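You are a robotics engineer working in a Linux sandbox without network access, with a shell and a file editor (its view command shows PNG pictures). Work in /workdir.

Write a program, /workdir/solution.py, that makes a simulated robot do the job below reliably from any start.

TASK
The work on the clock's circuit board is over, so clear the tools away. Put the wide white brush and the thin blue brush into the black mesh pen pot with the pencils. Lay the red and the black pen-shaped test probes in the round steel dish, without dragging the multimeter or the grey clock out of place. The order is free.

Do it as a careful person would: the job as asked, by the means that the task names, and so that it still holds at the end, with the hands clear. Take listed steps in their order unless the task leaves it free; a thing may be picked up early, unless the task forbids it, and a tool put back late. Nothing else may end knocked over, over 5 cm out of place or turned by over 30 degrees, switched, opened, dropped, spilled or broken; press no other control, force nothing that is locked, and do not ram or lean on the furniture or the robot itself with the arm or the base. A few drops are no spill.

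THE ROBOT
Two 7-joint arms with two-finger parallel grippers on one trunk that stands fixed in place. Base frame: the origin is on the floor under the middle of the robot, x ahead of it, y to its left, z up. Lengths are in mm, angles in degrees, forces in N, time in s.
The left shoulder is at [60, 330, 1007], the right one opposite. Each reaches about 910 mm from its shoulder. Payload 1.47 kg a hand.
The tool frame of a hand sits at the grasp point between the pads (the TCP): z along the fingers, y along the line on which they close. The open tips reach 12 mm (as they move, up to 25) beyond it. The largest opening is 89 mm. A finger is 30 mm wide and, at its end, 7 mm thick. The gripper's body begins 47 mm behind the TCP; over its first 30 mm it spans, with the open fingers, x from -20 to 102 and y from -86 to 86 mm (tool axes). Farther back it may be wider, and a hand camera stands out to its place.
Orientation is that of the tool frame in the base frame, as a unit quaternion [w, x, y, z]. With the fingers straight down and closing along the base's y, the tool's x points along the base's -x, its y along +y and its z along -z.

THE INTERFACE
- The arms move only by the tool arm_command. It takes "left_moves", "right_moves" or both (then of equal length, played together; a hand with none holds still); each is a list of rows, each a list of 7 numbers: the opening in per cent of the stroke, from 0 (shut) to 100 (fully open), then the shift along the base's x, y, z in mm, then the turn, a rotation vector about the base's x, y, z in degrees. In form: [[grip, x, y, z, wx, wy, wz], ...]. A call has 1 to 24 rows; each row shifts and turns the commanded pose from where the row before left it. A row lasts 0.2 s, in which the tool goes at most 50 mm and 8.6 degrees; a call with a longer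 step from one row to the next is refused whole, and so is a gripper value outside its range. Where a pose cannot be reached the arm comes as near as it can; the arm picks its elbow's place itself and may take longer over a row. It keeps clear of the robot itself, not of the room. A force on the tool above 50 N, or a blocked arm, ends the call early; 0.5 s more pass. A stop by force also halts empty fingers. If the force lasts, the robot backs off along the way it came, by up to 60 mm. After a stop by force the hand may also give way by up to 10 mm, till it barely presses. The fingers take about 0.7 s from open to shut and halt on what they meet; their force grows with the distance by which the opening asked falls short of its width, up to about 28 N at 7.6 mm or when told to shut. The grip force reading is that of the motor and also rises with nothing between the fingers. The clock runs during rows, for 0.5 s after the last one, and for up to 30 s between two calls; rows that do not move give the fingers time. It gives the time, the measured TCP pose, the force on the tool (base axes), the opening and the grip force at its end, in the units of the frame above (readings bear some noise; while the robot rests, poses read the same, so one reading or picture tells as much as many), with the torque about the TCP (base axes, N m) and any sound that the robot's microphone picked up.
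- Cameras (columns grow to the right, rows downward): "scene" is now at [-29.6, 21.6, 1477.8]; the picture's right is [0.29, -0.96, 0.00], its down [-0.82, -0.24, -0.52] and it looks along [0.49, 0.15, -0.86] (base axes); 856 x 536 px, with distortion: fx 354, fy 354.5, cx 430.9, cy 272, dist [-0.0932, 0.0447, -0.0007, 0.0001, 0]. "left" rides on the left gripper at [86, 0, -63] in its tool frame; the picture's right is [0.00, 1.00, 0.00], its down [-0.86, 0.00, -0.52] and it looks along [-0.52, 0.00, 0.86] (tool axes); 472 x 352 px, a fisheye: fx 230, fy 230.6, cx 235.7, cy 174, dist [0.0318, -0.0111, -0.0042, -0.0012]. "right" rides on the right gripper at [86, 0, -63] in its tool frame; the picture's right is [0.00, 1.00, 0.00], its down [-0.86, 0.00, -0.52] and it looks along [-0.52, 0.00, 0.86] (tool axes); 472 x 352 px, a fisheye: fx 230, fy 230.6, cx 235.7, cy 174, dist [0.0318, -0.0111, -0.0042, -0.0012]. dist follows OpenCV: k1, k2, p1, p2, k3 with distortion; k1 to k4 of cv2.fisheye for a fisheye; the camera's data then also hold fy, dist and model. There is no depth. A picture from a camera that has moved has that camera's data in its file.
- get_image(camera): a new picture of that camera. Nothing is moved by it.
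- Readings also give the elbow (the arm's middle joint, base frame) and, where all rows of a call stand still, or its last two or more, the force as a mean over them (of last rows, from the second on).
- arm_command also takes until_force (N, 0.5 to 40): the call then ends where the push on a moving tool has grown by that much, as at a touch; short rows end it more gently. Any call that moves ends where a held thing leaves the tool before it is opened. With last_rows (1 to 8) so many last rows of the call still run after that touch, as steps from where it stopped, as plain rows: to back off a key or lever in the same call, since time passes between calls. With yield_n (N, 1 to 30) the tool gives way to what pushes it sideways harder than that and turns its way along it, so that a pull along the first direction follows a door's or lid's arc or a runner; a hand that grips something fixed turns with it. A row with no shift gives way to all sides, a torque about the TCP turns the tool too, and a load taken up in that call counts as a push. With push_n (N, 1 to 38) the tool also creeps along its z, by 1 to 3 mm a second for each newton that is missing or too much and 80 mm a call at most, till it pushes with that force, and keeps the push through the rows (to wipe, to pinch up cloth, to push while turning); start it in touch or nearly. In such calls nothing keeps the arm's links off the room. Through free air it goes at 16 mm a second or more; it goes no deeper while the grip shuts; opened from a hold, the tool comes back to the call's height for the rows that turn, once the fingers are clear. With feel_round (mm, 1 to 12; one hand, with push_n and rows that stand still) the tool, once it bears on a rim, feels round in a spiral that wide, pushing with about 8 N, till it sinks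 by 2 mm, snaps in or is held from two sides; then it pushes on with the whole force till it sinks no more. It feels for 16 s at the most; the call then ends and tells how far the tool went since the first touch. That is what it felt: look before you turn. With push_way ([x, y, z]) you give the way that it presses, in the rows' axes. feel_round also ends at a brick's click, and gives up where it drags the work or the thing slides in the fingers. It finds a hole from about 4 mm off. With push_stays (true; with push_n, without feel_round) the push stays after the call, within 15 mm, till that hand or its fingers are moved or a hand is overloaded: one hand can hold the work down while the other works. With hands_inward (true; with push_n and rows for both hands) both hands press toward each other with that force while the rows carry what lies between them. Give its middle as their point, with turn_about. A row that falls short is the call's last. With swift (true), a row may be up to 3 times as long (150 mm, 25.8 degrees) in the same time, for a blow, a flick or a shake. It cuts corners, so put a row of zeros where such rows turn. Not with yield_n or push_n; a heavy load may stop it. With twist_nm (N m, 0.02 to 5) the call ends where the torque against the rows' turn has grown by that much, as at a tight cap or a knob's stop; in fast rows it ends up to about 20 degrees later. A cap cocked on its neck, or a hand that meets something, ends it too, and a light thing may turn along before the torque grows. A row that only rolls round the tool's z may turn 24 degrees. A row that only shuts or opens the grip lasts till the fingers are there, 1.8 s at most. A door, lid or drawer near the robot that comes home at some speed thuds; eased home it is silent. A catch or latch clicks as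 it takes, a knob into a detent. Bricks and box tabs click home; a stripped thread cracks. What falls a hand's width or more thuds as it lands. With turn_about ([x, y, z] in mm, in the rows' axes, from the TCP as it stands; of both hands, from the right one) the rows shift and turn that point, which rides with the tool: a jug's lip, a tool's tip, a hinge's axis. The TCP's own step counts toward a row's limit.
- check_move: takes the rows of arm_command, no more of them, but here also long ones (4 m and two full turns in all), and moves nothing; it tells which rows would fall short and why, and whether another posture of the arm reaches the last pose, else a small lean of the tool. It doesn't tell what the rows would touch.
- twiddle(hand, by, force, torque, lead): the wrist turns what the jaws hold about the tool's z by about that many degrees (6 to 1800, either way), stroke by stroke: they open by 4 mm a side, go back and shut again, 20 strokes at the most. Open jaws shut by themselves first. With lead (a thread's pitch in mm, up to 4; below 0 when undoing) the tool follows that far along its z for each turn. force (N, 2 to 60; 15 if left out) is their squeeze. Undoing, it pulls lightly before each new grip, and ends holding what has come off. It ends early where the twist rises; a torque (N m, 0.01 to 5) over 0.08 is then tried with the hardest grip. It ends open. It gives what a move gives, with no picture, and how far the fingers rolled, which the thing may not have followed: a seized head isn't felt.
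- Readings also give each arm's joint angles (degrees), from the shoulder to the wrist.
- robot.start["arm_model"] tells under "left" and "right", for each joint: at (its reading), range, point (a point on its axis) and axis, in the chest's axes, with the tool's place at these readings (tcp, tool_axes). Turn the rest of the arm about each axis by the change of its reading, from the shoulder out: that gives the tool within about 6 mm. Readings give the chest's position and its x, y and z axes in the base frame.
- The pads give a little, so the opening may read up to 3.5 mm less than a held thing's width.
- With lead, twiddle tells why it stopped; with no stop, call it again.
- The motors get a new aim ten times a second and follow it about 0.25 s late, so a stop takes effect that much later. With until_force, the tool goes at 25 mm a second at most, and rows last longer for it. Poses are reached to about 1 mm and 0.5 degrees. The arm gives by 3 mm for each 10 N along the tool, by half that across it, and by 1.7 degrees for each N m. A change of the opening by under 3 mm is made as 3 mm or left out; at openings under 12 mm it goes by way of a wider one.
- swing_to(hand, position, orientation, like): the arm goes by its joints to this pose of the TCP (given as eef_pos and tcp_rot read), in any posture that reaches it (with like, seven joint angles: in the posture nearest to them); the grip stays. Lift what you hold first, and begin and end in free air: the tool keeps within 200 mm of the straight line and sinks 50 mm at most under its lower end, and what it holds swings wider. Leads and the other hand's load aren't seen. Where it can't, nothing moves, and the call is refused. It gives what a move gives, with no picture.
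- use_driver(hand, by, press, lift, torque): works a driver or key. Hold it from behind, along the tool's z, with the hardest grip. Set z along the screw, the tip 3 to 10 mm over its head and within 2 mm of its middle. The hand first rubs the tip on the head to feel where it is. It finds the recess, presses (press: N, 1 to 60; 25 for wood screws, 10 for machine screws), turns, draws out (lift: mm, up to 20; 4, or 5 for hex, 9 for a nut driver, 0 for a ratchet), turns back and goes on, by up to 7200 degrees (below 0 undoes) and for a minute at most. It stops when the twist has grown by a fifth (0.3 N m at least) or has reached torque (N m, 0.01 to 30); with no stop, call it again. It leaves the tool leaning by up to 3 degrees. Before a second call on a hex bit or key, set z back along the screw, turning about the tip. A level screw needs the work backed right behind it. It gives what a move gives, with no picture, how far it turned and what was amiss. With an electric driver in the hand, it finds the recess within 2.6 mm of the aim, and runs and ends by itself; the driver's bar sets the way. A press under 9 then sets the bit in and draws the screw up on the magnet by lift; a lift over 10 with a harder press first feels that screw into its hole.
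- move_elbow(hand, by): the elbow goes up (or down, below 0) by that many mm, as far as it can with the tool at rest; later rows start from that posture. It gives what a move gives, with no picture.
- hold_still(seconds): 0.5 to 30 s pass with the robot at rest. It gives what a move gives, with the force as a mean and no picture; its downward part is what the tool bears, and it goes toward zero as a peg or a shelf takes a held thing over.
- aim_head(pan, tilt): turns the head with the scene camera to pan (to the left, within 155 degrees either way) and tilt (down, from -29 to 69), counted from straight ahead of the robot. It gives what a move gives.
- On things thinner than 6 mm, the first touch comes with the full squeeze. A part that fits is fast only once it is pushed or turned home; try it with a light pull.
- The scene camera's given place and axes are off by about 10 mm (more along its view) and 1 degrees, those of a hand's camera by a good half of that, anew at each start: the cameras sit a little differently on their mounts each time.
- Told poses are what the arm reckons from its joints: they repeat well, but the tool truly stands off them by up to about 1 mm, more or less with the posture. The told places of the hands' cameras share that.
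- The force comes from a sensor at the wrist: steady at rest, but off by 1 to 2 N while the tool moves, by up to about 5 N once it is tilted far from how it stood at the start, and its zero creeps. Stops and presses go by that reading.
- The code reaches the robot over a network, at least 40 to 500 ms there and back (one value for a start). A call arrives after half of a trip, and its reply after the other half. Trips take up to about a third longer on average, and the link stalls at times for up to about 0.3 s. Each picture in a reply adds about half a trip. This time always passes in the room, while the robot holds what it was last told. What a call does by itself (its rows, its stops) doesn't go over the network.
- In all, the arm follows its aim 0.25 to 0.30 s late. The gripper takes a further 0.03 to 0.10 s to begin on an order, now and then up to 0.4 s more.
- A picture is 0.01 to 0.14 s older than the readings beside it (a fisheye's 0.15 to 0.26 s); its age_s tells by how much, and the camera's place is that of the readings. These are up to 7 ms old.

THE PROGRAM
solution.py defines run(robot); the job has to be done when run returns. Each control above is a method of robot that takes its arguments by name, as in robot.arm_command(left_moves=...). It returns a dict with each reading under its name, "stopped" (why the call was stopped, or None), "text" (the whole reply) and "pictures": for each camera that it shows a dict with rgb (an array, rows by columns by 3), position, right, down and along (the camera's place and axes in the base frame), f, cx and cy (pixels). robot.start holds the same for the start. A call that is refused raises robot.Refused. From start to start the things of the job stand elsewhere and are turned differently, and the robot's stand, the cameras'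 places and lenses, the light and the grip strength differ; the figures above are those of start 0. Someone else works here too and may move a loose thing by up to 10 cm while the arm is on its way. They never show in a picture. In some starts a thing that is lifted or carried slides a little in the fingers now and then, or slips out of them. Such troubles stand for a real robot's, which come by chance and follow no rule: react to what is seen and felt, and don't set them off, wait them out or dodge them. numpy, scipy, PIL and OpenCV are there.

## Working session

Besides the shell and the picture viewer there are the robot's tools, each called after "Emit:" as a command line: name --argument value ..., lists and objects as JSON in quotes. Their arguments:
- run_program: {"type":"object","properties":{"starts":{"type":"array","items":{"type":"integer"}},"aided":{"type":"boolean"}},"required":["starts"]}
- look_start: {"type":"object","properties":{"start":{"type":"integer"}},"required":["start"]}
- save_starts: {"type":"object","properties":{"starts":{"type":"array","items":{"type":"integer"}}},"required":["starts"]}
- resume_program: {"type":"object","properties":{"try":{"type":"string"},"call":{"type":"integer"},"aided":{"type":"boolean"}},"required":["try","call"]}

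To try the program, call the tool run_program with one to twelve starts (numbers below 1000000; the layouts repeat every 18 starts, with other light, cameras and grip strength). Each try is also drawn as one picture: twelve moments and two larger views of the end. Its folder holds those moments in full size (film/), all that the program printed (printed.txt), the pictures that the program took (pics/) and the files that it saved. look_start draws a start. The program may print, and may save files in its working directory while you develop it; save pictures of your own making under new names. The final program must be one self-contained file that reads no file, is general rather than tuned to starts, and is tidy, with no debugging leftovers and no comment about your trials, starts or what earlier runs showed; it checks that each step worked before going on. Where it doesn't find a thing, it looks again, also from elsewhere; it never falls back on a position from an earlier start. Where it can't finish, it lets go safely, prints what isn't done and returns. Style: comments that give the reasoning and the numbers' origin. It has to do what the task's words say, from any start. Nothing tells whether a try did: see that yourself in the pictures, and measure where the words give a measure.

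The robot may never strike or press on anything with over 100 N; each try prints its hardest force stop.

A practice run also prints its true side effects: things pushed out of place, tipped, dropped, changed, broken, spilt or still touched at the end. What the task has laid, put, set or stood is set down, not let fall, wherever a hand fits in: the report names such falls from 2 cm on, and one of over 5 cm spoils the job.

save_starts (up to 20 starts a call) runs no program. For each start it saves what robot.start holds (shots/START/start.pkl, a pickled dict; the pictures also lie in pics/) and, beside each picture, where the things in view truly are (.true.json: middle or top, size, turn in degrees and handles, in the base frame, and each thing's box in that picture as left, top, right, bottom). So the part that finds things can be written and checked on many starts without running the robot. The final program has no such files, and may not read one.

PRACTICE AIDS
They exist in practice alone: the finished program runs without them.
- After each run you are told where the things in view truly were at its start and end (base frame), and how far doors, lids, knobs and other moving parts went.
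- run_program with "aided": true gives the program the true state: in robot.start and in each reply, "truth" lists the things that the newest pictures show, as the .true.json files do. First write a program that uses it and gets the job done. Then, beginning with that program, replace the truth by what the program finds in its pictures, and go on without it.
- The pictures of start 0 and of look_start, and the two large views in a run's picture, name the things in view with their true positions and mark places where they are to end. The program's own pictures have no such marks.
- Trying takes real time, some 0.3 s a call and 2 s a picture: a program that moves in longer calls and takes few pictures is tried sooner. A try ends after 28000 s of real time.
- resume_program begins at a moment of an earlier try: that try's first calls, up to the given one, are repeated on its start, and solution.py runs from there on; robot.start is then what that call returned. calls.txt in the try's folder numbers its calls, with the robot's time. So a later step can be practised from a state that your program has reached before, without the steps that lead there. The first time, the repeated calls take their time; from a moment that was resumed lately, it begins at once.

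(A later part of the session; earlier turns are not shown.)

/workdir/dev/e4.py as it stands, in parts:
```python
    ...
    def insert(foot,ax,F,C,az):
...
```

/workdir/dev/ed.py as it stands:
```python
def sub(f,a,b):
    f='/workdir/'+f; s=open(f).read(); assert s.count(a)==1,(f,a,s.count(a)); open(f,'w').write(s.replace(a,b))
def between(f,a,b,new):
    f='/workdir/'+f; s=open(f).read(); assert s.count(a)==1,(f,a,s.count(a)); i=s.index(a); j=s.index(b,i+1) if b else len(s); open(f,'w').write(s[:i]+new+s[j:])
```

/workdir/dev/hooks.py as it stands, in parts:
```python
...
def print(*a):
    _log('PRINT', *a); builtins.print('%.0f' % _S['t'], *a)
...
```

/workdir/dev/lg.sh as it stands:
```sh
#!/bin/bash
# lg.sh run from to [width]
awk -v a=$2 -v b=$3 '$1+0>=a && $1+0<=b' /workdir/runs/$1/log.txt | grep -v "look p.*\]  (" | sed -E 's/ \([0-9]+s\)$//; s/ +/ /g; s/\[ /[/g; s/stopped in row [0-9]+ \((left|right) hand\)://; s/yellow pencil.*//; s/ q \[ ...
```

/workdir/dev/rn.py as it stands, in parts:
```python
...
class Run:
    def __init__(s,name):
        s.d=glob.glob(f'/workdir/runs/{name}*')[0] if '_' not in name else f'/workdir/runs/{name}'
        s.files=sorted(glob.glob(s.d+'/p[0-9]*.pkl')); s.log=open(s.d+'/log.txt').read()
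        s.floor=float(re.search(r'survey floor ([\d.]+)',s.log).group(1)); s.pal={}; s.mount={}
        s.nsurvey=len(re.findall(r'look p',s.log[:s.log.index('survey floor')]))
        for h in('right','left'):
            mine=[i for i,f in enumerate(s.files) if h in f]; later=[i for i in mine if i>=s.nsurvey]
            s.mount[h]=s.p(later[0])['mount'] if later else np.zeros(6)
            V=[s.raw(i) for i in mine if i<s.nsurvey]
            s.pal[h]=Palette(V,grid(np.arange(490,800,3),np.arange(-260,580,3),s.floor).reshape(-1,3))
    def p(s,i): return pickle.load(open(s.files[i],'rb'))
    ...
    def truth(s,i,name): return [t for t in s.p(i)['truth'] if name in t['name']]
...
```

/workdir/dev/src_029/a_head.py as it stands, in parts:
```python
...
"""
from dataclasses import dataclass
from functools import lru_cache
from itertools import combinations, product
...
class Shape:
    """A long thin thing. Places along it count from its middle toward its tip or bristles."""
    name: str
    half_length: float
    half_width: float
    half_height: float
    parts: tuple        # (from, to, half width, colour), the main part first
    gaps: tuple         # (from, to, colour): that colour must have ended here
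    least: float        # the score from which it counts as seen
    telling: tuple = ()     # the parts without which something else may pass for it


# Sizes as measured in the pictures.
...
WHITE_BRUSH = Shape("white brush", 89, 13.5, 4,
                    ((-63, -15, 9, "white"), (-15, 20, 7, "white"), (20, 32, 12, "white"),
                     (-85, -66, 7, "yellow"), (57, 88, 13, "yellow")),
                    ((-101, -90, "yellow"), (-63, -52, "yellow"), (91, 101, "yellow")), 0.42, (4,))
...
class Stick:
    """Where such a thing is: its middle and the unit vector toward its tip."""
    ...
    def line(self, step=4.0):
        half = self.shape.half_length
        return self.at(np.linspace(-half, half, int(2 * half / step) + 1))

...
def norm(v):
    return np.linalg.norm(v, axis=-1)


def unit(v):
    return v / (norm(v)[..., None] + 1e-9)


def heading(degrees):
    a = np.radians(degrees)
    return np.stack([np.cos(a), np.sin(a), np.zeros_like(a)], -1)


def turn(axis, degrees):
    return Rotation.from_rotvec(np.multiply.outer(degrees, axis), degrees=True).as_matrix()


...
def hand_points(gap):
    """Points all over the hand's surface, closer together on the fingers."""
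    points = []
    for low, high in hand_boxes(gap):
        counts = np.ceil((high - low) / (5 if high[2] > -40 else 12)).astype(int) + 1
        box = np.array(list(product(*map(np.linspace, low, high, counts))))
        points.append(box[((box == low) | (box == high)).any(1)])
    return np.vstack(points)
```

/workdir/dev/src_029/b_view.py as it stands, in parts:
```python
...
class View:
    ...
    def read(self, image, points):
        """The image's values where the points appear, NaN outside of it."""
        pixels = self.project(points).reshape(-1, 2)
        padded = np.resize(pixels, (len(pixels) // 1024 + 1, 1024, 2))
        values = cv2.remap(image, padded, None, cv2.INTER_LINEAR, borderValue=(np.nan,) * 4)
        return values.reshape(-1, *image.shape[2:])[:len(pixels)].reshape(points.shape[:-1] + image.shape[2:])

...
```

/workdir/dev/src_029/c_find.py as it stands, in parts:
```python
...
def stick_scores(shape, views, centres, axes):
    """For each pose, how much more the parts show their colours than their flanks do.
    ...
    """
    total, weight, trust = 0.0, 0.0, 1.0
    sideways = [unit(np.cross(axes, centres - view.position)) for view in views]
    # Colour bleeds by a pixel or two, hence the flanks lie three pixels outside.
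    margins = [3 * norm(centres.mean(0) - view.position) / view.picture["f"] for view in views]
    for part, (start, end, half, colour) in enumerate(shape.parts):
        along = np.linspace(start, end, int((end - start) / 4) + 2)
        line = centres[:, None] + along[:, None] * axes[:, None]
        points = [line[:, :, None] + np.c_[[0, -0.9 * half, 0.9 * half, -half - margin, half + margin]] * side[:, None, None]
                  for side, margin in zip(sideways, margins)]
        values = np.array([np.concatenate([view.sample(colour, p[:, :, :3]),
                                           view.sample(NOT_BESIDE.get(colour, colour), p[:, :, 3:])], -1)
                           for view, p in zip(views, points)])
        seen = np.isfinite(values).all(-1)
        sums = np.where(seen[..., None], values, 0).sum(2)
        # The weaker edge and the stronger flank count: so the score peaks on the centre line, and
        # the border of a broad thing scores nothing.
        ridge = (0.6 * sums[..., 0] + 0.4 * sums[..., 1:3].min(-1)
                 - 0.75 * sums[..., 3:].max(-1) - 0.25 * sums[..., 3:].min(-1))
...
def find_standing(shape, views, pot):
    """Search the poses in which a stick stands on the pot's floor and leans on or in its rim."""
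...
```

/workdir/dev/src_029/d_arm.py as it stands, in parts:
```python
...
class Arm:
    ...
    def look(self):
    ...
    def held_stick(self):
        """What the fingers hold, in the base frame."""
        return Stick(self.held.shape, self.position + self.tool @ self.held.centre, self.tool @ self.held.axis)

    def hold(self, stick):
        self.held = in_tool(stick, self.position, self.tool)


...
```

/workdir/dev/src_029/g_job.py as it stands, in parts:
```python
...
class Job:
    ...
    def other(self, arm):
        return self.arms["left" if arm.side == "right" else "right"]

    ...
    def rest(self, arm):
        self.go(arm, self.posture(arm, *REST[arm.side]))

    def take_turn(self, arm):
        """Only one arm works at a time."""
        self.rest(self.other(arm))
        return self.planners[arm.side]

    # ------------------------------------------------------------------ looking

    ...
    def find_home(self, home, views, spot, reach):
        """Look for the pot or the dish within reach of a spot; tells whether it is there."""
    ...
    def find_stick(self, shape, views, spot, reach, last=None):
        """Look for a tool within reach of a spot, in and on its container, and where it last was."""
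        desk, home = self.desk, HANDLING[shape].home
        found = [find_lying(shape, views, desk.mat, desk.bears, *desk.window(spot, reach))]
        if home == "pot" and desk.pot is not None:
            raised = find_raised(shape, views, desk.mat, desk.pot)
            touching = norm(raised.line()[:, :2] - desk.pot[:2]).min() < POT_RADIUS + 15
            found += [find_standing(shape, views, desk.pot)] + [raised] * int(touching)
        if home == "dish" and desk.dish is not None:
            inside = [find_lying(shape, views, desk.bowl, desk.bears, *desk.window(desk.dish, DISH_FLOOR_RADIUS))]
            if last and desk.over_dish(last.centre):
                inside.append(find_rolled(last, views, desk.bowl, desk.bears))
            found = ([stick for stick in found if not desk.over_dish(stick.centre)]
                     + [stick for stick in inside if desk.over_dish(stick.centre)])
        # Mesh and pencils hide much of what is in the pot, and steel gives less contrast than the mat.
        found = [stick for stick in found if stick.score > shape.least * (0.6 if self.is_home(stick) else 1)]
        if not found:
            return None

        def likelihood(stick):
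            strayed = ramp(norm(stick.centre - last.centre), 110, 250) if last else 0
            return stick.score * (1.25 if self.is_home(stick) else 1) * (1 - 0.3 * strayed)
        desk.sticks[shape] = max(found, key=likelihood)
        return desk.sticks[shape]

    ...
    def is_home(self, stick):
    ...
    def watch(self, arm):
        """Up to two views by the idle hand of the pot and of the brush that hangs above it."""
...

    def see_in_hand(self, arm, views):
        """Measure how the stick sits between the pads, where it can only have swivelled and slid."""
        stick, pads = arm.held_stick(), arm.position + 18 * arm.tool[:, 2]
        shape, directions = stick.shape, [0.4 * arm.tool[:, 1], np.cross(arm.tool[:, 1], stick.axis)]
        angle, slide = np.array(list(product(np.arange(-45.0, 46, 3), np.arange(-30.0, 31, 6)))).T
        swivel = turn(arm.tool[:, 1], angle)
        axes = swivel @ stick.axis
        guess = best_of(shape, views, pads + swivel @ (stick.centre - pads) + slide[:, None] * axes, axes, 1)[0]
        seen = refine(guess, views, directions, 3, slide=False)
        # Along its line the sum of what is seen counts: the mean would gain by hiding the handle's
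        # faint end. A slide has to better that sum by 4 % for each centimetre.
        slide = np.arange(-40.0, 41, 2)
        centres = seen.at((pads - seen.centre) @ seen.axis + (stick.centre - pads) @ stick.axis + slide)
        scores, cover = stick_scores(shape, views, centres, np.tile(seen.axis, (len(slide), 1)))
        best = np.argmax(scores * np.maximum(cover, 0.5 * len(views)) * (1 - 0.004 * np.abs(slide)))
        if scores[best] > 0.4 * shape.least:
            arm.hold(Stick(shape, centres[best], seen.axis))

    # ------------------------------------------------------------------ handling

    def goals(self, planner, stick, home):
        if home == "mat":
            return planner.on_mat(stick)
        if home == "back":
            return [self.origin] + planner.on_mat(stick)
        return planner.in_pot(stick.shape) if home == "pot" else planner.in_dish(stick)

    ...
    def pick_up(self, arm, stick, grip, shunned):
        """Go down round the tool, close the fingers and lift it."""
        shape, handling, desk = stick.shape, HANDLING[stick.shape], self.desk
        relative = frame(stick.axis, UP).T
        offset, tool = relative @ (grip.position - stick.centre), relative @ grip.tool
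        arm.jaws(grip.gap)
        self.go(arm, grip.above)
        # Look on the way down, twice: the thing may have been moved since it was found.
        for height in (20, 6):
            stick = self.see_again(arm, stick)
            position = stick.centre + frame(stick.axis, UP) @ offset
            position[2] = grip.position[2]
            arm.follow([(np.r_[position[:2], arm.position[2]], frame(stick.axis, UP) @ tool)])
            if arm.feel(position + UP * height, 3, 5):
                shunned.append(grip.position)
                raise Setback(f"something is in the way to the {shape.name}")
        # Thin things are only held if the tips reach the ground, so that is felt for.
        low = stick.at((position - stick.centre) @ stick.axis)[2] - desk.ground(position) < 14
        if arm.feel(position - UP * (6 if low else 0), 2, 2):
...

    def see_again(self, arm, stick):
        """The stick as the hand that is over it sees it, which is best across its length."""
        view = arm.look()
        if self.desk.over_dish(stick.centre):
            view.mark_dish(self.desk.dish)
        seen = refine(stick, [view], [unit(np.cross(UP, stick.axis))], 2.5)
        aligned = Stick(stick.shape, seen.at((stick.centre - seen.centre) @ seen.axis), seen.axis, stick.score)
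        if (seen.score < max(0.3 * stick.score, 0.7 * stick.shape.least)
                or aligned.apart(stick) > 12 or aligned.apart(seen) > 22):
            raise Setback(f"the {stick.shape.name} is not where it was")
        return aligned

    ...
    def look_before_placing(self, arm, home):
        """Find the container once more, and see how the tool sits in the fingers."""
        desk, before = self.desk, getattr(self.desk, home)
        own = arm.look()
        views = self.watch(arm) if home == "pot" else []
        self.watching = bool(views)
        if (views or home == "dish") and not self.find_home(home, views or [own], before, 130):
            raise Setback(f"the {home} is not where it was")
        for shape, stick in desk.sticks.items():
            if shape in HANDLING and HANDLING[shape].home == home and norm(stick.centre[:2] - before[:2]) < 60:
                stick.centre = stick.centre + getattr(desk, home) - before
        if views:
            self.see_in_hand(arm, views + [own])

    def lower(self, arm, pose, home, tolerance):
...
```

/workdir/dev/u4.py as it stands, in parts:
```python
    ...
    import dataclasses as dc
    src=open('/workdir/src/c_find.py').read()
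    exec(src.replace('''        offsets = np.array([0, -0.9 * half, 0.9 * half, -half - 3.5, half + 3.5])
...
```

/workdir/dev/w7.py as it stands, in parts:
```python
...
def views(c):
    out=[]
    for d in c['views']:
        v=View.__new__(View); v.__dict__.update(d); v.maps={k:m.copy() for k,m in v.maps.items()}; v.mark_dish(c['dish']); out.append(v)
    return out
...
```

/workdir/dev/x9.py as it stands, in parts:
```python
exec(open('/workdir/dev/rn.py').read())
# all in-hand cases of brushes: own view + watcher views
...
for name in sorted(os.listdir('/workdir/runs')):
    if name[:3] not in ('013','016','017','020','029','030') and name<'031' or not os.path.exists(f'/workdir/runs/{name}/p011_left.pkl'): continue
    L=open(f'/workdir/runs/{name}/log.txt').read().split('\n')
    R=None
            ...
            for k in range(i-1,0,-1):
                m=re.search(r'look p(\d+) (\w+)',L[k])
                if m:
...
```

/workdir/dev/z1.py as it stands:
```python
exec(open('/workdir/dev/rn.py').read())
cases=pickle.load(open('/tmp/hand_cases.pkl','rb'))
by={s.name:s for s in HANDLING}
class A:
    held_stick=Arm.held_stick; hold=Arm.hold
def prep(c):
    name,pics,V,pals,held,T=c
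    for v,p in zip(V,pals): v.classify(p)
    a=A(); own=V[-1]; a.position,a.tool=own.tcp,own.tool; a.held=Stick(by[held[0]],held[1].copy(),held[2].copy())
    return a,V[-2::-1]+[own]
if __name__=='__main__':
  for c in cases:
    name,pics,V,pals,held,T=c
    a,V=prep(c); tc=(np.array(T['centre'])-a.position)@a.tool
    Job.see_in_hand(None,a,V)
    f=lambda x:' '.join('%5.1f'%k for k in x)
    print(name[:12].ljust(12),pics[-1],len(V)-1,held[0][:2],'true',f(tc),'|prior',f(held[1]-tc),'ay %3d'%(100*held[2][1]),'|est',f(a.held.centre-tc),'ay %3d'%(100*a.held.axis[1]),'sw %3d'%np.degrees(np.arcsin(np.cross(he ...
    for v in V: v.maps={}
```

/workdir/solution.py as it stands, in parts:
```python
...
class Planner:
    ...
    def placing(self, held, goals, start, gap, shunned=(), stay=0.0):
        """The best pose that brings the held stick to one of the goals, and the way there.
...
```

```bash
cd /workdir; cat > /tmp/p1.py <<'EOF'
import sys; sys.path.insert(0,'/workdir/dev')
from ed import *
sub('src/a_head.py','from dataclasses import dataclass\n','from dataclasses import dataclass, replace\n')
sub('src/a_head.py','''    telling: tuple = ()     # the parts without which something else may pass for it
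''','''    telling: tuple = ()     # the parts without which something else may pass for it
    wide: tuple = ()        # the direction in which it is widest, if it may be seen edge on
''')
sub('src/c_find.py','''        points = [line[:, :, None] + np.c_[[0, -0.9 * half, 0.9 * half, -half - margin, half + margin]] * side[:, None, None]
                  for side, margin in zip(sideways, margins)]
''','''        points = []
        for side, margin in zip(sideways, margins):
            facing = (side @ shape.wide) ** 2 if shape.wide else np.ones(len(side))
            seen_half = np.sqrt(facing * half ** 2 + (1 - facing) * min(half, shape.half_height) ** 2)
            across = np.outer(seen_half, [0, -0.9, 0.9, -1, 1]) + [0, 0, 0, -margin, margin]
            points.append(line[:, :, None] + across[:, None, :, None] * side[:, None, None])
''')
EOF
cat dev/ed.py; python /tmp/p1.py
cat > dev/z2.py <<'EOF'
exec(open('/workdir/dev/z1.py').read().split("if __name__")[0])
def new(arm,views,own=True,wide=True,pen=0.004,spen=0.004):
    if not own: views=views[:-1]
    stick, pads = arm.held_stick(), arm.position + 18 * arm.tool[:, 2]
    stick=Stick(stick.shape,stick.centre-(stick.centre-pads)@arm.tool[:,1]*arm.tool[:,1],unit(stick.axis-stick.axis@arm.tool[:,1]*arm.tool[:,1]))
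    shape = replace(stick.shape, wide=tuple(arm.tool[:, 1])) if wide else stick.shape
    across=np.cross(arm.tool[:, 1], stick.axis)
    best=np.zeros(3)
    for ranges in ((np.arange(-45.0, 46, 2), np.arange(-30.0, 31, 10),np.arange(-4,5,4.)),(np.arange(-2,2.1,.5),[0],np.arange(-3,3.1,1)),([0],np.arange(-40,41,2.),[0])):
        angle, slide, shift = (best+np.array(list(product(*ranges)))).T
        swivel = turn(arm.tool[:, 1], angle); axes = swivel @ stick.axis
        centres=pads + swivel @ (stick.centre - pads) + slide[:, None] * axes+shift[:,None]*across
        scores,cover=stick_scores(shape,views,centres,axes)
        total=scores * np.maximum(cover, 0.5 * len(views))*(1-spen*np.abs(slide))*(1-pen*np.abs(angle))*(1-0.01*np.abs(shift))
        i=np.argmax(total); best=np.array([angle[i],slide[i],shift[i]])
    if scores[i] > 0.4 * shape.least: arm.hold(Stick(stick.shape, centres[i], axes[i]))
    return scores[i],best
if __name__=='__main__':
  res={}
  for c in cases:
    name,pics,V,pals,held,T=c
    first=abs(held[1][1])<1e-9
    if not first: continue
    a,V=prep(c); tc=(np.array(T['centre'])-a.position)@a.tool; h0=a.held
    f=lambda x:' '.join('%5.1f'%k for k in x)
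    out=''; res.setdefault((held[0],'prior'),[]).append(h0.centre-tc)
    for key,kw in (('own',{}),('noown',dict(own=False)),('nowide',dict(wide=False))):
        a.held=h0; sc,b=new(a,V,**kw); e=a.held.centre-tc; res.setdefault((held[0],key),[]).append(e)
        out+='|%s %5.1f %5.1f sc %.2f sw %3d sh %2d'%(key,e[0],e[2],sc,b[0],b[2])
        if key=='own': bad=max(abs(e[0])/2,abs(e[2]))>2.6 or sc<.25
    if bad: print(name.replace('start',''),pics[-1],len(V)-1,held[0][:2],'prior %5.1f %5.1f'%tuple((held[1]-tc)[::2]),out)
    for v in V: v.maps={}
  for k,v in sorted(res.items()): v=np.abs(v); print(k,len(v),'rms',np.sqrt((v**2).mean(0)),'max',v.max(0))
EOF
time python dev/z2.py
```

```text
def sub(f,a,b):
    f='/workdir/'+f; s=open(f).read(); assert s.count(a)==1,(f,a,s.count(a)); open(f,'w').write(s.replace(a,b))
def between(f,a,b,new):
    f='/workdir/'+f; s=open(f).read(); assert s.count(a)==1,(f,a,s.count(a)); i=s.index(a); j=s.index(b,i+1) if b else len(s); open(f,'w').write(s[:i]+new+s[j:])
013_11 95 1 wh prior   3.3  -0.1 |own   3.3  -0.1 sc 0.04 sw   0 sh -1|noown   3.2  -0.5 sc 0.45 sw   0 sh  0|nowide   3.3  -0.1 sc 0.01 sw  36 sh -7
016_29 46 1 wh prior   1.8  -0.8 |own   1.8  -0.8 sc 0.02 sw  -2 sh -1|noown   3.7   0.1 sc 0.26 sw  -1 sh  0|nowide   1.8  -0.8 sc 0.02 sw  47 sh -3
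016_31 47 1 wh prior   3.0  -1.9 |own   3.0  -1.9 sc -0.02 sw  23 sh  5|noown   6.8  -0.6 sc 0.30 sw   0 sh  0|nowide   3.0  -1.9 sc 0.00 sw  23 sh  4
016_33 55 2 wh prior   2.1  -7.8 |own   2.1  -7.8 sc 0.17 sw  -7 sh  4|noown   1.0   1.9 sc 0.53 sw  -7 sh  4|nowide   2.1  -7.8 sc 0.06 sw  -6 sh  5
016_33 58 2 wh prior   2.2  -7.3 |own   2.2  -7.3 sc 0.13 sw  -6 sh  5|noown   1.2   2.6 sc 0.46 sw  -6 sh  5|nowide   2.2  -7.3 sc 0.11 sw  -6 sh  5
016_35 53 2 wh prior   2.6  -1.9 |own   2.7  -1.1 sc 0.24 sw  -1 sh  0|noown   2.7  -1.1 sc 0.43 sw  -1 sh  0|nowide   2.6  -1.9 sc 0.16 sw  -2 sh  0
017_36 47 1 wh prior  -0.5   0.3 |own  -6.8   1.9 sc 0.50 sw   0 sh -2|noown  -6.8   1.9 sc 0.57 sw   0 sh -2|nowide  -4.4  -0.3 sc 0.40 sw   0 sh  0
017_42 52 1 wh prior   1.3  -0.9 |own   1.3  -0.9 sc -0.01 sw  -2 sh -3|noown   3.2  -0.3 sc 0.35 sw   0 sh  0|nowide   1.3  -0.9 sc -0.04 sw  47 sh -7
017_46 153 1 wh prior   3.0  -0.3 |own   3.0  -0.3 sc 0.03 sw   4 sh  1|noown   3.0  -0.3 sc 0.10 sw  29 sh  0|nowide   5.8  -2.4 sc 0.19 sw  10 sh  7
017_48 54 1 wh prior   4.0   0.4 |own   4.0   0.4 sc 0.11 sw  -1 sh  1|noown   3.5   2.1 sc 0.54 sw  -1 sh  1|nowide   4.0   0.4 sc 0.02 sw   0 sh  0
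020_47 46 1 wh prior   2.1  -5.4 |own   2.1  -5.4 sc -0.00 sw  45 sh -3|noown   4.1   0.5 sc 0.22 sw  -4 sh  2|nowide   2.1  -5.4 sc 0.03 sw  43 sh -3
020_50 62 1 wh prior  -0.7  -6.6 |own  -0.7  -6.6 sc -0.01 sw  45 sh -4|noown   5.2  -0.1 sc 0.20 sw  -6 sh  1|nowide  -0.7  -6.6 sc 0.00 sw  47 sh -5
029_54 35 2 bl prior  -0.9  -0.4 |own  -0.8   5.0 sc 0.44 sw   0 sh -5|noown  -0.9   4.3 sc 0.44 sw   0 sh -5|nowide  -0.8   5.0 sc 0.44 sw   0 sh -5
029_54 47 1 wh prior   2.1  -0.9 |own   2.1  -0.9 sc 0.09 sw  -2 sh  3|noown   2.8   4.0 sc 0.45 sw  -2 sh  3|nowide   2.1  -0.9 sc -0.01 sw  -1 sh  4
029_65 46 1 wh prior  -0.0  -4.7 |own  -0.0  -4.7 sc 0.01 sw  41 sh -4|noown  -0.0  -4.7 sc 0.16 sw  -3 sh  3|nowide  -0.0  -4.7 sc 0.04 sw  40 sh -1
029_66 52 1 wh prior   1.8  -1.5 |own   1.8  -1.5 sc 0.08 sw  -1 sh  2|noown   3.0   1.7 sc 0.53 sw  -1 sh  2|nowide   1.8  -1.5 sc -0.02 sw  39 sh -4
029_76 47 2 wh prior   2.0  -1.1 |own   2.0  -1.1 sc 0.07 sw  -1 sh  1|noown   3.4   1.1 sc 0.22 sw  -1 sh  1|nowide   2.0  -1.1 sc 0.10 sw   0 sh  2
029_77 55 1 wh prior   0.5  -4.5 |own   0.5  -4.5 sc -0.00 sw  -4 sh  2|noown   0.9   1.0 sc 0.38 sw  -4 sh  2|nowide   0.5  -4.5 sc -0.03 sw  47 sh -7
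030_13 112 1 wh prior   2.0  -0.6 |own   2.0  -0.6 sc 0.09 sw   0 sh -1|noown   6.0  -0.2 sc 0.47 sw   0 sh -1|nowide   2.0  -0.6 sc 0.02 sw  43 sh -7
030_9 86 1 wh prior  -0.8  -0.1 |own  -0.8  -0.1 sc 0.02 sw  32 sh  3|noown   3.3   0.3 sc 0.30 sw   0 sh  1|nowide  -0.8  -0.1 sc 0.01 sw  40 sh -7
('blue brush', 'noown') 46 rms [1.36 0.44 1.16] max [4.89 1.22 4.25]
('blue brush', 'nowide') 46 rms [1.15 0.44 1.2 ] max [2.55 1.22 5.  ]
('blue brush', 'own') 46 rms [1.15 0.44 1.2 ] max [2.55 1.22 5.  ]
('blue brush', 'prior') 46 rms [0.95 0.44 0.81] max [2.96 1.22 2.21]
('white brush', 'noown') 44 rms [3.42 0.49 1.43] max [6.78 1.24 4.65]
('white brush', 'nowide') 44 rms [2.66 0.49 2.76] max [5.78 1.24 7.78]
('white brush', 'own') 44 rms [2.64 0.49 2.49] max [6.76 1.24 7.78]
('white brush', 'prior') 44 rms [2.2  0.49 3.22] max [4.65 1.24 9.12]
real	0m24.081s
user	0m22.703s
sys	0m1.581s
```

```bash
cd /workdir; cat > /tmp/p2.py <<'EOF'
import sys; sys.path.insert(0,'/workdir/dev')
from ed import *
between('src/g_job.py','    def see_in_hand(self','    # ------------------------------------------------------------------ handling','''    def see_in_hand(self, arm, views):
        """Measure how the stick sits between the pads, where it can only have swivelled and slid."""
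        stick, closing, pads = arm.held_stick(), arm.tool[:, 1], arm.position + 18 * arm.tool[:, 2]
        shape, best = replace(stick.shape, wide=tuple(closing)), np.zeros(3)
        # Swivel, slide along its line and shift across it: first roughly, then finely.
        for ranges in ((np.arange(-45, 46, 2), np.arange(-30, 31, 10), (-4, 0, 4)),
                       (np.arange(-2, 2.1, 0.5), (0,), np.arange(-3, 4)), ((0,), np.arange(-40, 41, 2), (0,))):
            changes = best + np.array(list(product(*ranges)))
            swivel = turn(closing, changes[:, 0])
            axes = swivel @ stick.axis
            centres = (pads + swivel @ (stick.centre - pads) + changes[:, 1:2] * axes
                       + changes[:, 2:] * np.cross(closing, stick.axis))
            scores, cover = stick_scores(shape, views, centres, axes)
            # The sum of what is seen counts: the mean would gain by hiding the handle's faint end.
            # A change has to better that sum by some per cent for each centimetre or ten degrees.
            i = np.argmax(scores * np.maximum(cover, 0.5 * len(views)) * (1 - np.abs(changes) @ [0.004, 0.004, 0.015]))
            best = changes[i]
        if scores[i] > 0.4 * shape.least:
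            arm.hold(Stick(stick.shape, centres[i], axes[i]))

''')
sub('src/g_job.py','''        own = arm.look()
        views = self.watch(arm) if home == "pot" else []
        self.watching = bool(views)
        if (views or home == "dish") and not self.find_home(home, views or [own], before, 130):
''','''        views = self.watch(arm) if home == "pot" else [arm.look()]
        self.watching = home == "pot" and bool(views)
        if views and not self.find_home(home, views, before, 130):
''')
sub('src/g_job.py','''        if views:
            self.see_in_hand(arm, views + [own])
''','''        if self.watching:
            self.see_in_hand(arm, views)
''')
EOF
python /tmp/p2.py; cat > dev/z3.py <<'EOF'
exec(open('/workdir/dev/z1.py').read().split("if __name__")[0])
res={}; rng=np.random.default_rng(1)
for c in cases:
    name,pics,V,pals,held,T=c
    if abs(held[1][1])>1e-9: continue
    a,V=prep(c); tc=(np.array(T['centre'])-a.position)@a.tool; h0=a.held
    for k in range(3):
        sw,sl=(0,0) if k==0 else (rng.uniform(-25,25),rng.uniform(-22,22))
        R=turn(np.array([0,1.,0]),sw); P=np.array([0,0,18.]); ax=R@h0.axis
        a.held=Stick(h0.shape,P+R@(h0.centre-P)+sl*ax,ax); h1=a.held
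        Job.see_in_hand(None,a,V[:-1]); e=a.held.centre-tc
        if k==0: ref=a.held
        foot=norm(a.held.line()[0]-ref.line()[0])
        res.setdefault((held[0],k>0),[]).append([*e,foot])
        if foot>8 or abs(e[0])>9 or abs(e[2])>5: print(name,pics,held[0],'sw %.0f sl %.0f'%(sw,sl),e,'foot %.0f'%foot,'kept' if a.held is h1 else '')
    for v in V: v.maps={}
for k,v in sorted(res.items()): v=np.abs(v); print(k,len(v),'rms',np.sqrt((v**2).mean(0)),'max',v.max(0))
EOF
python dev/z3.py
```

```text
013_start11 [45, 44] blue brush sw 2 sl -21 [ 8.39 -0.52 -0.9 ] foot 9 
013_start11 [52, 51] blue brush sw -9 sl 13 [-13.07   0.17  -1.41] foot 12 
013_start11 [59, 58] blue brush sw -15 sl -10 [ 9.89  0.46 -1.01] foot 9 
013_start8 [37, 36, 35] blue brush sw 6 sl 12 [11.53  0.14  0.63] foot 12 
013_start8 [37, 36, 35] blue brush sw 6 sl 18 [17.71  0.14  0.69] foot 18 
016_start29 [36, 35] blue brush sw 5 sl -11 [10.87 -0.31 -0.63] foot 10 
017_start38 [51, 50] blue brush sw -12 sl -19 [19.54  0.73  0.51] foot 17 
017_start41 [37, 36, 35] blue brush sw 24 sl 12 [10.11 -0.15  1.07] foot 10 
017_start41 [37, 36, 35] blue brush sw 15 sl 11 [11.1  -0.15  0.71] foot 12 
017_start44 [39, 38, 37] blue brush sw -13 sl 15 [13.95  0.04 -0.45] foot 15 
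017_start46 [154, 153] white brush sw 7 sl -5 [ 7.93  0.2  -2.17] foot 18 
017_start46 [154, 153] white brush sw -6 sl 0 [2.48 0.2  4.63] foot 14 kept
020_start50 [36, 35] blue brush sw 14 sl -11 [12.67  0.66  1.18] foot 8 
020_start50 [36, 35] blue brush sw -21 sl 20 [-13.85   0.66   0.51] foot 19 
029_start54 [37, 36, 35] blue brush sw 9 sl 15 [14.94  0.5   3.86] foot 16 
029_start65 [47, 46] white brush sw -8 sl 16 [2.51 0.95 3.62] foot 11 
029_start65 [47, 46] white brush sw -4 sl -18 [18.3   0.95 -0.02] foot 21 kept
030_start13 [55, 54] blue brush sw 17 sl -20 [-19.31   0.39  -3.99] foot 20 
('blue brush', False) 46 rms [1.36 0.44 1.09 0.  ] max [4.89 1.22 4.25 0.  ]
('blue brush', True) 92 rms [5.97 0.44 1.22 6.07] max [19.54  1.22  4.22 20.1 ]
('white brush', False) 44 rms [3.42 0.49 1.41 0.  ] max [6.78 1.24 4.65 0.  ]
('white brush', True) 88 rms [4.1  0.49 1.39 3.78] max [18.3   1.24  4.63 21.14]
```

```bash
cd /workdir; sh dev/lg.sh 030_start13 1040 1260 150 | grep -v -E " follow | jaws |feel to" | cut -c1-150; echo; sh dev/lg.sh 030_start9 470 530 150 | grep -v -E " follow | jaws |feel to"; grep -h "brush.*home True" runs/0{20,29,30}*/log.txt | awk '{for(i=1;i<=NF;i++) if($i=="sc") print $3,$(i+1)}' | sort | awk '{a[$1]=a[$1]" "$2} END{for(k in a) print k,a[k]}'
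```

```text
 1046 carry clear 44 elbow [156.9, -242.0, 1274.0]
 1047 look p114 right cam [554.1 -147.5 957.5] flat b[620, -219, 992]y106t96
 1052 find_home pot True [631. -257. 753.] sc 0.43 n1 
 1052 seen white brush [621.2 -219.2 989.9] [-4 15 99] sc 0.35 apart 4.8
 1052 see_in_hand [46.2 0.7 33.2] [-96. 1. -28.] world white brush [621.4 -219.8 986.1] [-4 15 99] sc 0.00
 1062 carry clear 44 elbow [50.0, -356.1, 1302.9]
 1074 look p116 left cam [450.3 401.2 1148.3] flat b[608, -253, 845]y81t89
 1074 find_home pot False [631. -257. 753.] sc 0.02 n1 
 1074 lower True cost 148 z [96. -3. -26.] x [-26. -9. -96.] off [-0.1 0.1 -6.2] white brush [608.3 -253.3 839.3] [-2 11 99] sc 0.00
 1088 look p117 right cam [668.8 -345.3 1026.7] flat b[618, -243, 834]y92t117 fine b[632, -244, 826]y88t121 short [622, -270, 821]y159t34 short [645, 
 1098 find_home pot True [634. -260.8 753. ] sc 0.26 n3 
 1098 find_stick blue brush [633.3 -244.3 828.1] [3 54 84] sc 0.32 home True
 1098 find_stick None white brush
 1119 find_home pot True [632.6 -246.9 753. ] sc 0.28 n3 
 1119 find_stick None white brush
 1137 find_stick None white brush
 1157 find_home dish True [630.6 507.9 753. ] sc 0.70 n3 
 1157 find_stick None white brush
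 1176 find_home dish True [630.6 508.5 753. ] sc 0.78 n3 
 1176 find_stick None white brush
 1196 find_home pot True [633. -246.6 753. ] sc 0.27 n3 
 1196 find_stick None white brush
 1213 find_stick None white brush
 1235 find_home dish True [630.6 507.1 753. ] sc 0.70 n3 
 1235 find_stick None white brush
 1254 find_home dish True [630.2 508.5 753. ] sc 0.78 n3 
 1254 find_stick None white brush
 1260 PRINT Not done: the white brush is not in the pot.
 1260 END real 1805

 476 look p054 right cam [719.8 -202. 1025.6] fine b[653, -118, 756]y-60t30
 487 find_home pot True [538.6 -181.4 753.7] sc 0.44 n3 
 487 find_stick blue brush [653. -118.7 756.7] [50 -87 0] sc 0.91 home False
 487 choose_grip right pot grip 22 gap 19 s 42 [673.8 -155.1 778.7] z [0. 0. -100.] x [-50. 87. 0.]
 500 seen blue brush [653.9 -119.2 756.7] [49 -87 0] sc 0.85 apart 1.2
 505 seen blue brush [653.5 -119. 756.7] [50 -87 0] sc 0.66 apart 0.7
 514 pick_up held [42.4 0. 21.9] [-100. 0. -0.]
 514 FAKE pot [49.4 -54.1 0. ]
 514 PRINT Setback: no way to put the blue brush in its place.
 524 lower True cost 1 z [-0. 0. -100.] x [-50. 87. 0.] off [0.1 0.1 -0. ] blue brush [653.5 -118.4 756.3] [49 -87 0] sc 0.00
white  0.30 0.30 0.31 0.31 0.31 0.31 0.32 0.34 0.37 0.38 0.39 0.39 0.42 0.44 0.45 0.45 0.50 0.53 0.54
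blue  0.27 0.29 0.31 0.32 0.38 0.48 0.49 0.49 0.50 0.51 0.51 0.53 0.54 0.55 0.58 0.59 0.61 0.61 0.61 0.62 0.63 0.63 0.64 0.65 0.65 0.65 0.65 0.65 0.65 0.66 0.66 0.67 0.67 0.67 0.69 0.69 0.69 0.70 0.71 0.72 0.72 0.74 0.79 0.84
```

```bash
cd /workdir; cat > dev/z4.py <<'EOF'
exec(open('/workdir/dev/rn.py').read())
# white brush standing in the pot, or not there yet: scores with and without edge-on hypotheses
for name in sorted(os.listdir('/workdir/runs')):
    if name[:3] not in ('020','029','030') or not os.path.exists(f'/workdir/runs/{name}/p011_left.pkl'): continue
    L=open(f'/workdir/runs/{name}/log.txt').read().split('\n'); R=Run(name); seen=set()
    for i,l in enumerate(L):
        m=re.search(r'find_home pot True \[(.*?)\].* n3',l)
        if not m: continue
        pics=[int(re.search(r'look p(\d+)',k).group(1)) for k in L[:i] if 'look p' in k][-3:]
        pot=np.array(m.group(1).split(),float); T=[t for q in pics for t in R.truth(q,'flat')]; F=[t for q in pics for t in R.truth(q,'fine')]
        inpot=bool(T) and T[-1]['centre'][2]>810; blue=bool(F) and F[-1]['centre'][2]>810
        if not blue or (inpot,) in seen: continue
        seen.add((inpot,)); V=[R.v(q) for q in pics]
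        a=find_standing(WHITE_BRUSH,V,pot)
        bs=[find_standing(replace(WHITE_BRUSH,wide=tuple(heading(b))),V,pot) for b in (0,45,90,135)]; b=max(bs,key=lambda s:s.score)
        e=lambda s:'%.0f'%norm(s.centre-T[-1]['centre']) if inpot else '-'
        print(name,pics[0],'IN ' if inpot else 'out','old %.2f'%a.score,e(a),'new %.2f'%b.score,e(b),' '.join('%.2f'%s.score for s in bs),flush=True)
EOF
time python dev/z4.py | sort -k3,3 -s
```

```text
020_start40 82 IN  old 0.32 4 new 0.34 6 0.32 0.31 0.34 0.25
020_start46 62 IN  old 0.30 4 new 0.31 3 0.29 0.28 0.31 0.31
020_start47 49 IN  old 0.34 2 new 0.34 2 0.29 0.30 0.34 0.30
020_start50 65 IN  old 0.50 4 new 0.56 0 0.47 0.40 0.56 0.40
020_start59 56 IN  old 0.45 2 new 0.49 3 0.49 0.35 0.37 0.39
029_start54 50 IN  old 0.31 5 new 0.33 4 0.32 0.27 0.33 0.28
029_start56 56 IN  old 0.39 3 new 0.38 3 0.33 0.38 0.29 0.23
029_start63 55 IN  old 0.38 5 new 0.25 16 0.22 0.20 0.25 0.15
029_start64 61 IN  old 0.54 2 new 0.58 1 0.38 0.46 0.54 0.58
029_start65 49 IN  old 0.39 3 new 0.40 3 0.31 0.30 0.40 0.34
029_start66 55 IN  old 0.31 1 new 0.34 4 0.30 0.28 0.34 0.29
029_start76 51 IN  old 0.31 6 new 0.28 8 0.28 0.21 0.10 0.17
029_start77 58 IN  old 0.53 3 new 0.57 3 0.48 0.57 0.47 0.30
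030_start1 79 IN  old 0.30 9 new 0.30 9 0.28 0.30 0.23 0.15
030_start13 117 IN  old 0.24 3 new 0.25 4 0.25 0.20 0.18 0.17
030_start3 82 IN  old 0.31 5 new 0.31 1 0.20 0.31 0.31 0.20
030_start6 85 IN  old 0.45 4 new 0.49 4 0.31 0.47 0.49 0.32
030_start7 79 IN  old 0.37 4 new 0.18 18 0.16 0.18 0.17 0.13
030_start9 89 IN  old 0.44 3 new 0.41 2 0.35 0.30 0.41 0.39
020_start40 68 out old 0.11 - new 0.14 - 0.11 0.11 0.14 0.09
020_start46 51 out old 0.14 - new 0.13 - 0.13 0.09 0.10 0.10
020_start47 38 out old 0.12 - new 0.13 - 0.12 0.09 0.12 0.13
020_start50 51 out old 0.15 - new 0.22 - 0.16 0.19 0.22 0.19
020_start59 44 out old 0.09 - new 0.13 - 0.07 0.13 0.13 0.07
029_start54 39 out old 0.16 - new 0.16 - 0.14 0.16 0.16 0.14
029_start56 45 out old 0.11 - new 0.14 - 0.10 0.08 0.08 0.14
029_start63 44 out old 0.11 - new 0.13 - 0.09 0.11 0.13 0.12
029_start64 49 out old 0.18 - new 0.17 - 0.17 0.17 0.17 0.14
029_start65 38 out old 0.08 - new 0.12 - 0.12 0.10 0.10 0.12
029_start66 44 out old 0.17 - new 0.20 - 0.14 0.20 0.18 0.12
029_start76 39 out old 0.11 - new 0.16 - 0.16 0.13 0.11 0.12
029_start77 47 out old 0.15 - new 0.16 - 0.16 0.12 0.13 0.15
030_start1 58 out old 0.12 - new 0.14 - 0.12 0.13 0.14 0.12
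030_start13 97 out old 0.03 - new 0.06 - 0.05 0.06 0.04 0.04
030_start3 63 out old 0.15 - new 0.16 - 0.16 0.16 0.16 0.13
030_start6 60 out old 0.06 - new 0.13 - 0.08 0.13 0.06 0.08
030_start7 57 out old 0.09 - new 0.12 - 0.10 0.11 0.12 0.11
030_start9 68 out old 0.12 - new 0.15 - 0.14 0.13 0.13 0.15
real	2m6.313s
user	2m5.407s
sys	0m0.289s
```

```bash
cd /workdir; python - <<'EOF'
import re,glob,numpy as np
R={}
for f in sorted(glob.glob('/workdir/runs/0[123][0790]_*/log.txt')):
    if not any(k in f for k in('017_','020_','029_','030_')): continue
    loc={};fake=None;n=0
    for l in open(f):
        m=re.search(r'find_stick (\w+ \w+) .* sc ([\d.-]+) home',l)
        if m: loc[m.group(1)]=float(m.group(2)); fake=None
        if 'FAKE' in l: fake=1
        if 'choose_grip' in l: n=0
        m=re.search(r'seen (\w+ \w+) \[(.*?)\] .* sc ([\d.-]+) apart ([\d.]+)',l)
        if m and not fake and float(m.group(2).split()[2])<830:
            n+=1; R.setdefault((m.group(1),min(n,2)),[]).append((float(m.group(3)),float(m.group(3))/loc[m.group(1)],float(m.group(4))))
for k,v in sorted(R.items()):
    v=np.array(v); print(k,len(v),'score',np.sort(v[:,0])[:6],'ratio',np.round(np.sort(v[:,1])[:6],2),'apart',np.sort(v[:,2])[-6:])
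EOF
```

```text
('black probe', 1) 35 score [0.36 0.44 0.49 0.67 0.71 0.8 ] ratio [0.77 0.85 0.86 0.92 1.06 1.06] apart [ 4.7  6.9  8.   9.3 12.6 18.3]
('black probe', 2) 34 score [0.34 0.4  0.48 0.53 0.59 0.59] ratio [0.39 0.62 0.75 0.78 0.82 0.83] apart [ 9.1 12.4 13.3 14.2 14.4 15.6]
('blue brush', 1) 51 score [0.72 0.78 0.79 0.79 0.8  0.81] ratio [0.78 0.91 0.93 0.93 0.95 0.95] apart [ 2.2  2.3  2.3  2.7  3.9 15.7]
('blue brush', 2) 50 score [0.65 0.66 0.69 0.71 0.71 0.71] ratio [0.73 0.73 0.77 0.77 0.77 0.79] apart [4.6 5.  5.1 5.4 5.4 6.2]
('red probe', 1) 44 score [0.64 0.65 0.69 0.71 0.72 0.72] ratio [0.97 0.97 0.98 0.99 1.01 1.01] apart [11.7 12.8 15.  16.  19.4 35.9]
('red probe', 2) 41 score [0.49 0.57 0.57 0.59 0.66 0.67] ratio [0.79 0.85 0.85 0.87 0.88 0.89] apart [ 2.9  3.3  6.3 10.9 13.4 15.2]
('white brush', 1) 32 score [0.73 0.73 0.74 0.75 0.76 0.76] ratio [0.97 0.99 0.99 0.99 1.   1.  ] apart [3.  3.1 3.4 3.8 4.  5.8]
('white brush', 2) 32 score [0.7  0.71 0.73 0.73 0.74 0.74] ratio [0.95 0.96 0.97 0.97 0.97 0.97] apart [2.7 2.8 2.9 3.6 5.3 6.9]
```

```bash
cd /workdir; cat > /tmp/p3.py <<'EOF'
import sys; sys.path.insert(0,'/workdir/dev')
from ed import *
sub('src/g_job.py','''        # Look on the way down, twice: the thing may have been moved since it was found.
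        for height in (20, 6):
            stick = self.see_again(arm, stick)
''','''        # Look on the way down, twice: the thing may have been moved since it was found. The second
        # time the fingers hide and shade much of it, so less of its score is asked for.
        for height, share_seen in ((20, 0.55), (6, 0.3)):
            stick = self.see_again(arm, stick, share_seen)
''')
sub('src/g_job.py','def see_again(self, arm, stick):','def see_again(self, arm, stick, share_seen):')
sub('src/g_job.py','max(0.3 * stick.score, 0.7','max(share_seen * stick.score, 0.7')
sub('src/g_job.py','''        found = [stick for stick in found if stick.score > shape.least * (0.6 if self.is_home(stick) else 1)]
''','''        lenience = 0.5 if home == "pot" else 0.6
        found = [stick for stick in found if stick.score > shape.least * (lenience if self.is_home(stick) else 1)]
''')
sub('src/g_job.py','''                    self.rest(self.other(arm))
                    plan = goals and planner.placing(arm.held, goals, arm.joints, gap, shunned)
''','''                    self.rest(self.other(arm))
                    self.watching = False
                    plan = goals and planner.placing(arm.held, goals, arm.joints, gap, shunned)
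''')
EOF
python /tmp/p3.py; awk 'length>120{print FILENAME":"FNR": "$0}' src/*.py; python build.py final; python -m pyflakes solution.py 2>&1 | head; python -m pycodestyle --max-line-length=120 solution.py 2>&1 | head -5
```

```text
src/b_view.py:118:         floor = self.disc(dish + UP * DISH_FLOOR, DISH_FLOOR_RADIUS - 2) & self.disc(dish + UP * DISH_HEIGHT, DISH_RADIUS - 3)
src/c_find.py:147:     stick = settle(best_of(last.shape, views, centres, np.tile(last.axis, (len(centres), 1)), 1)[0], views, ground, bears)
src/c_find.py:245:         heights[np.max([np.nan_to_num(view.read(image, plane)) for view, image in zip(views, images)], 0) < 0.6] = height
src/d_arm.py:47:             error = np.c_[(positions - position) / 300, Rotation.from_matrix(tools @ tool.transpose(0, 2, 1)).as_rotvec()]
src/e_desk.py:28:         return [values[np.abs(values - middle) <= reach][::step // 2] for values, middle in zip((self.xs, self.ys), spot)]
src/e_desk.py:57:             self.field = (distance_transform_edt(~solid, (2, 2, 4)) - distance_transform_edt(solid, (2, 2, 4))).astype("f4")
src/e_desk.py:68:             wall = outline_distance(points, self.dish, [(DISH_FLOOR_RADIUS, DISH_FLOOR), (DISH_RADIUS - 1, DISH_HEIGHT)])
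src/e_desk.py:112:         return ((centres[..., 0] > self.front - 10) & (centres[..., 2] < self.floor + CLUTTER_HEIGHT + shape.half_height + 2)
src/f_plan.py:101:         cost = 60 * index + self.travel(joints) * 0.5 + 250 * (1 + tools[:, 2, 2]) + shortfall(self.chain.margin(joints), 15)
src/f_plan.py:132:             sound[sound] = np.minimum(self.body_clearance(low[sound]), self.body_clearance(high[sound])) > 0 if sound.any() else []
src/f_plan.py:147:         tips = positions[:, None] + np.array(list(product((-15, 15), (-gap / 2 - 7, gap / 2 + 7), [25]))) @ tools.swapaxes(1, 2)
src/f_plan.py:187:         poses = [Pose(positions[i], tools[i], above, approaches[i], gap, costs[i] + strain + 0.1 * self.travel(above, start))
src/f_plan.py:200:                             desk.clutter_distance(hand[0]).min() + 8, hand[..., 2].min() - desk.floor + 8 * (not upright))
src/g_job.py:161:                       for radius, pull, height in ((110, 0, 250), (120, 0, 300), (110, 60, 270), (120, 40, 350), (70, 120, 320))]
src/g_job.py:212:         return foot[2] < desk.floor + 30 and max(norm(foot[:2] - desk.pot[:2]), norm(at_rim[:2] - desk.pot[:2])) < POT_RADIUS + 2
src/g_job.py:221:             if len(views) < 2 and heading(bearing) @ arm.tool[:, 2] > -0.6 and all(abs(bearing - b) > 35 for b in taken):
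src/g_job.py:222:                 places = [pot + heading(bearing) * out + UP * height for out, height in ((240, 350), (280, 390), (210, 450))]
1702 lines
python3.13: No module named pyflakes
python3.13: No module named pycodestyle
```

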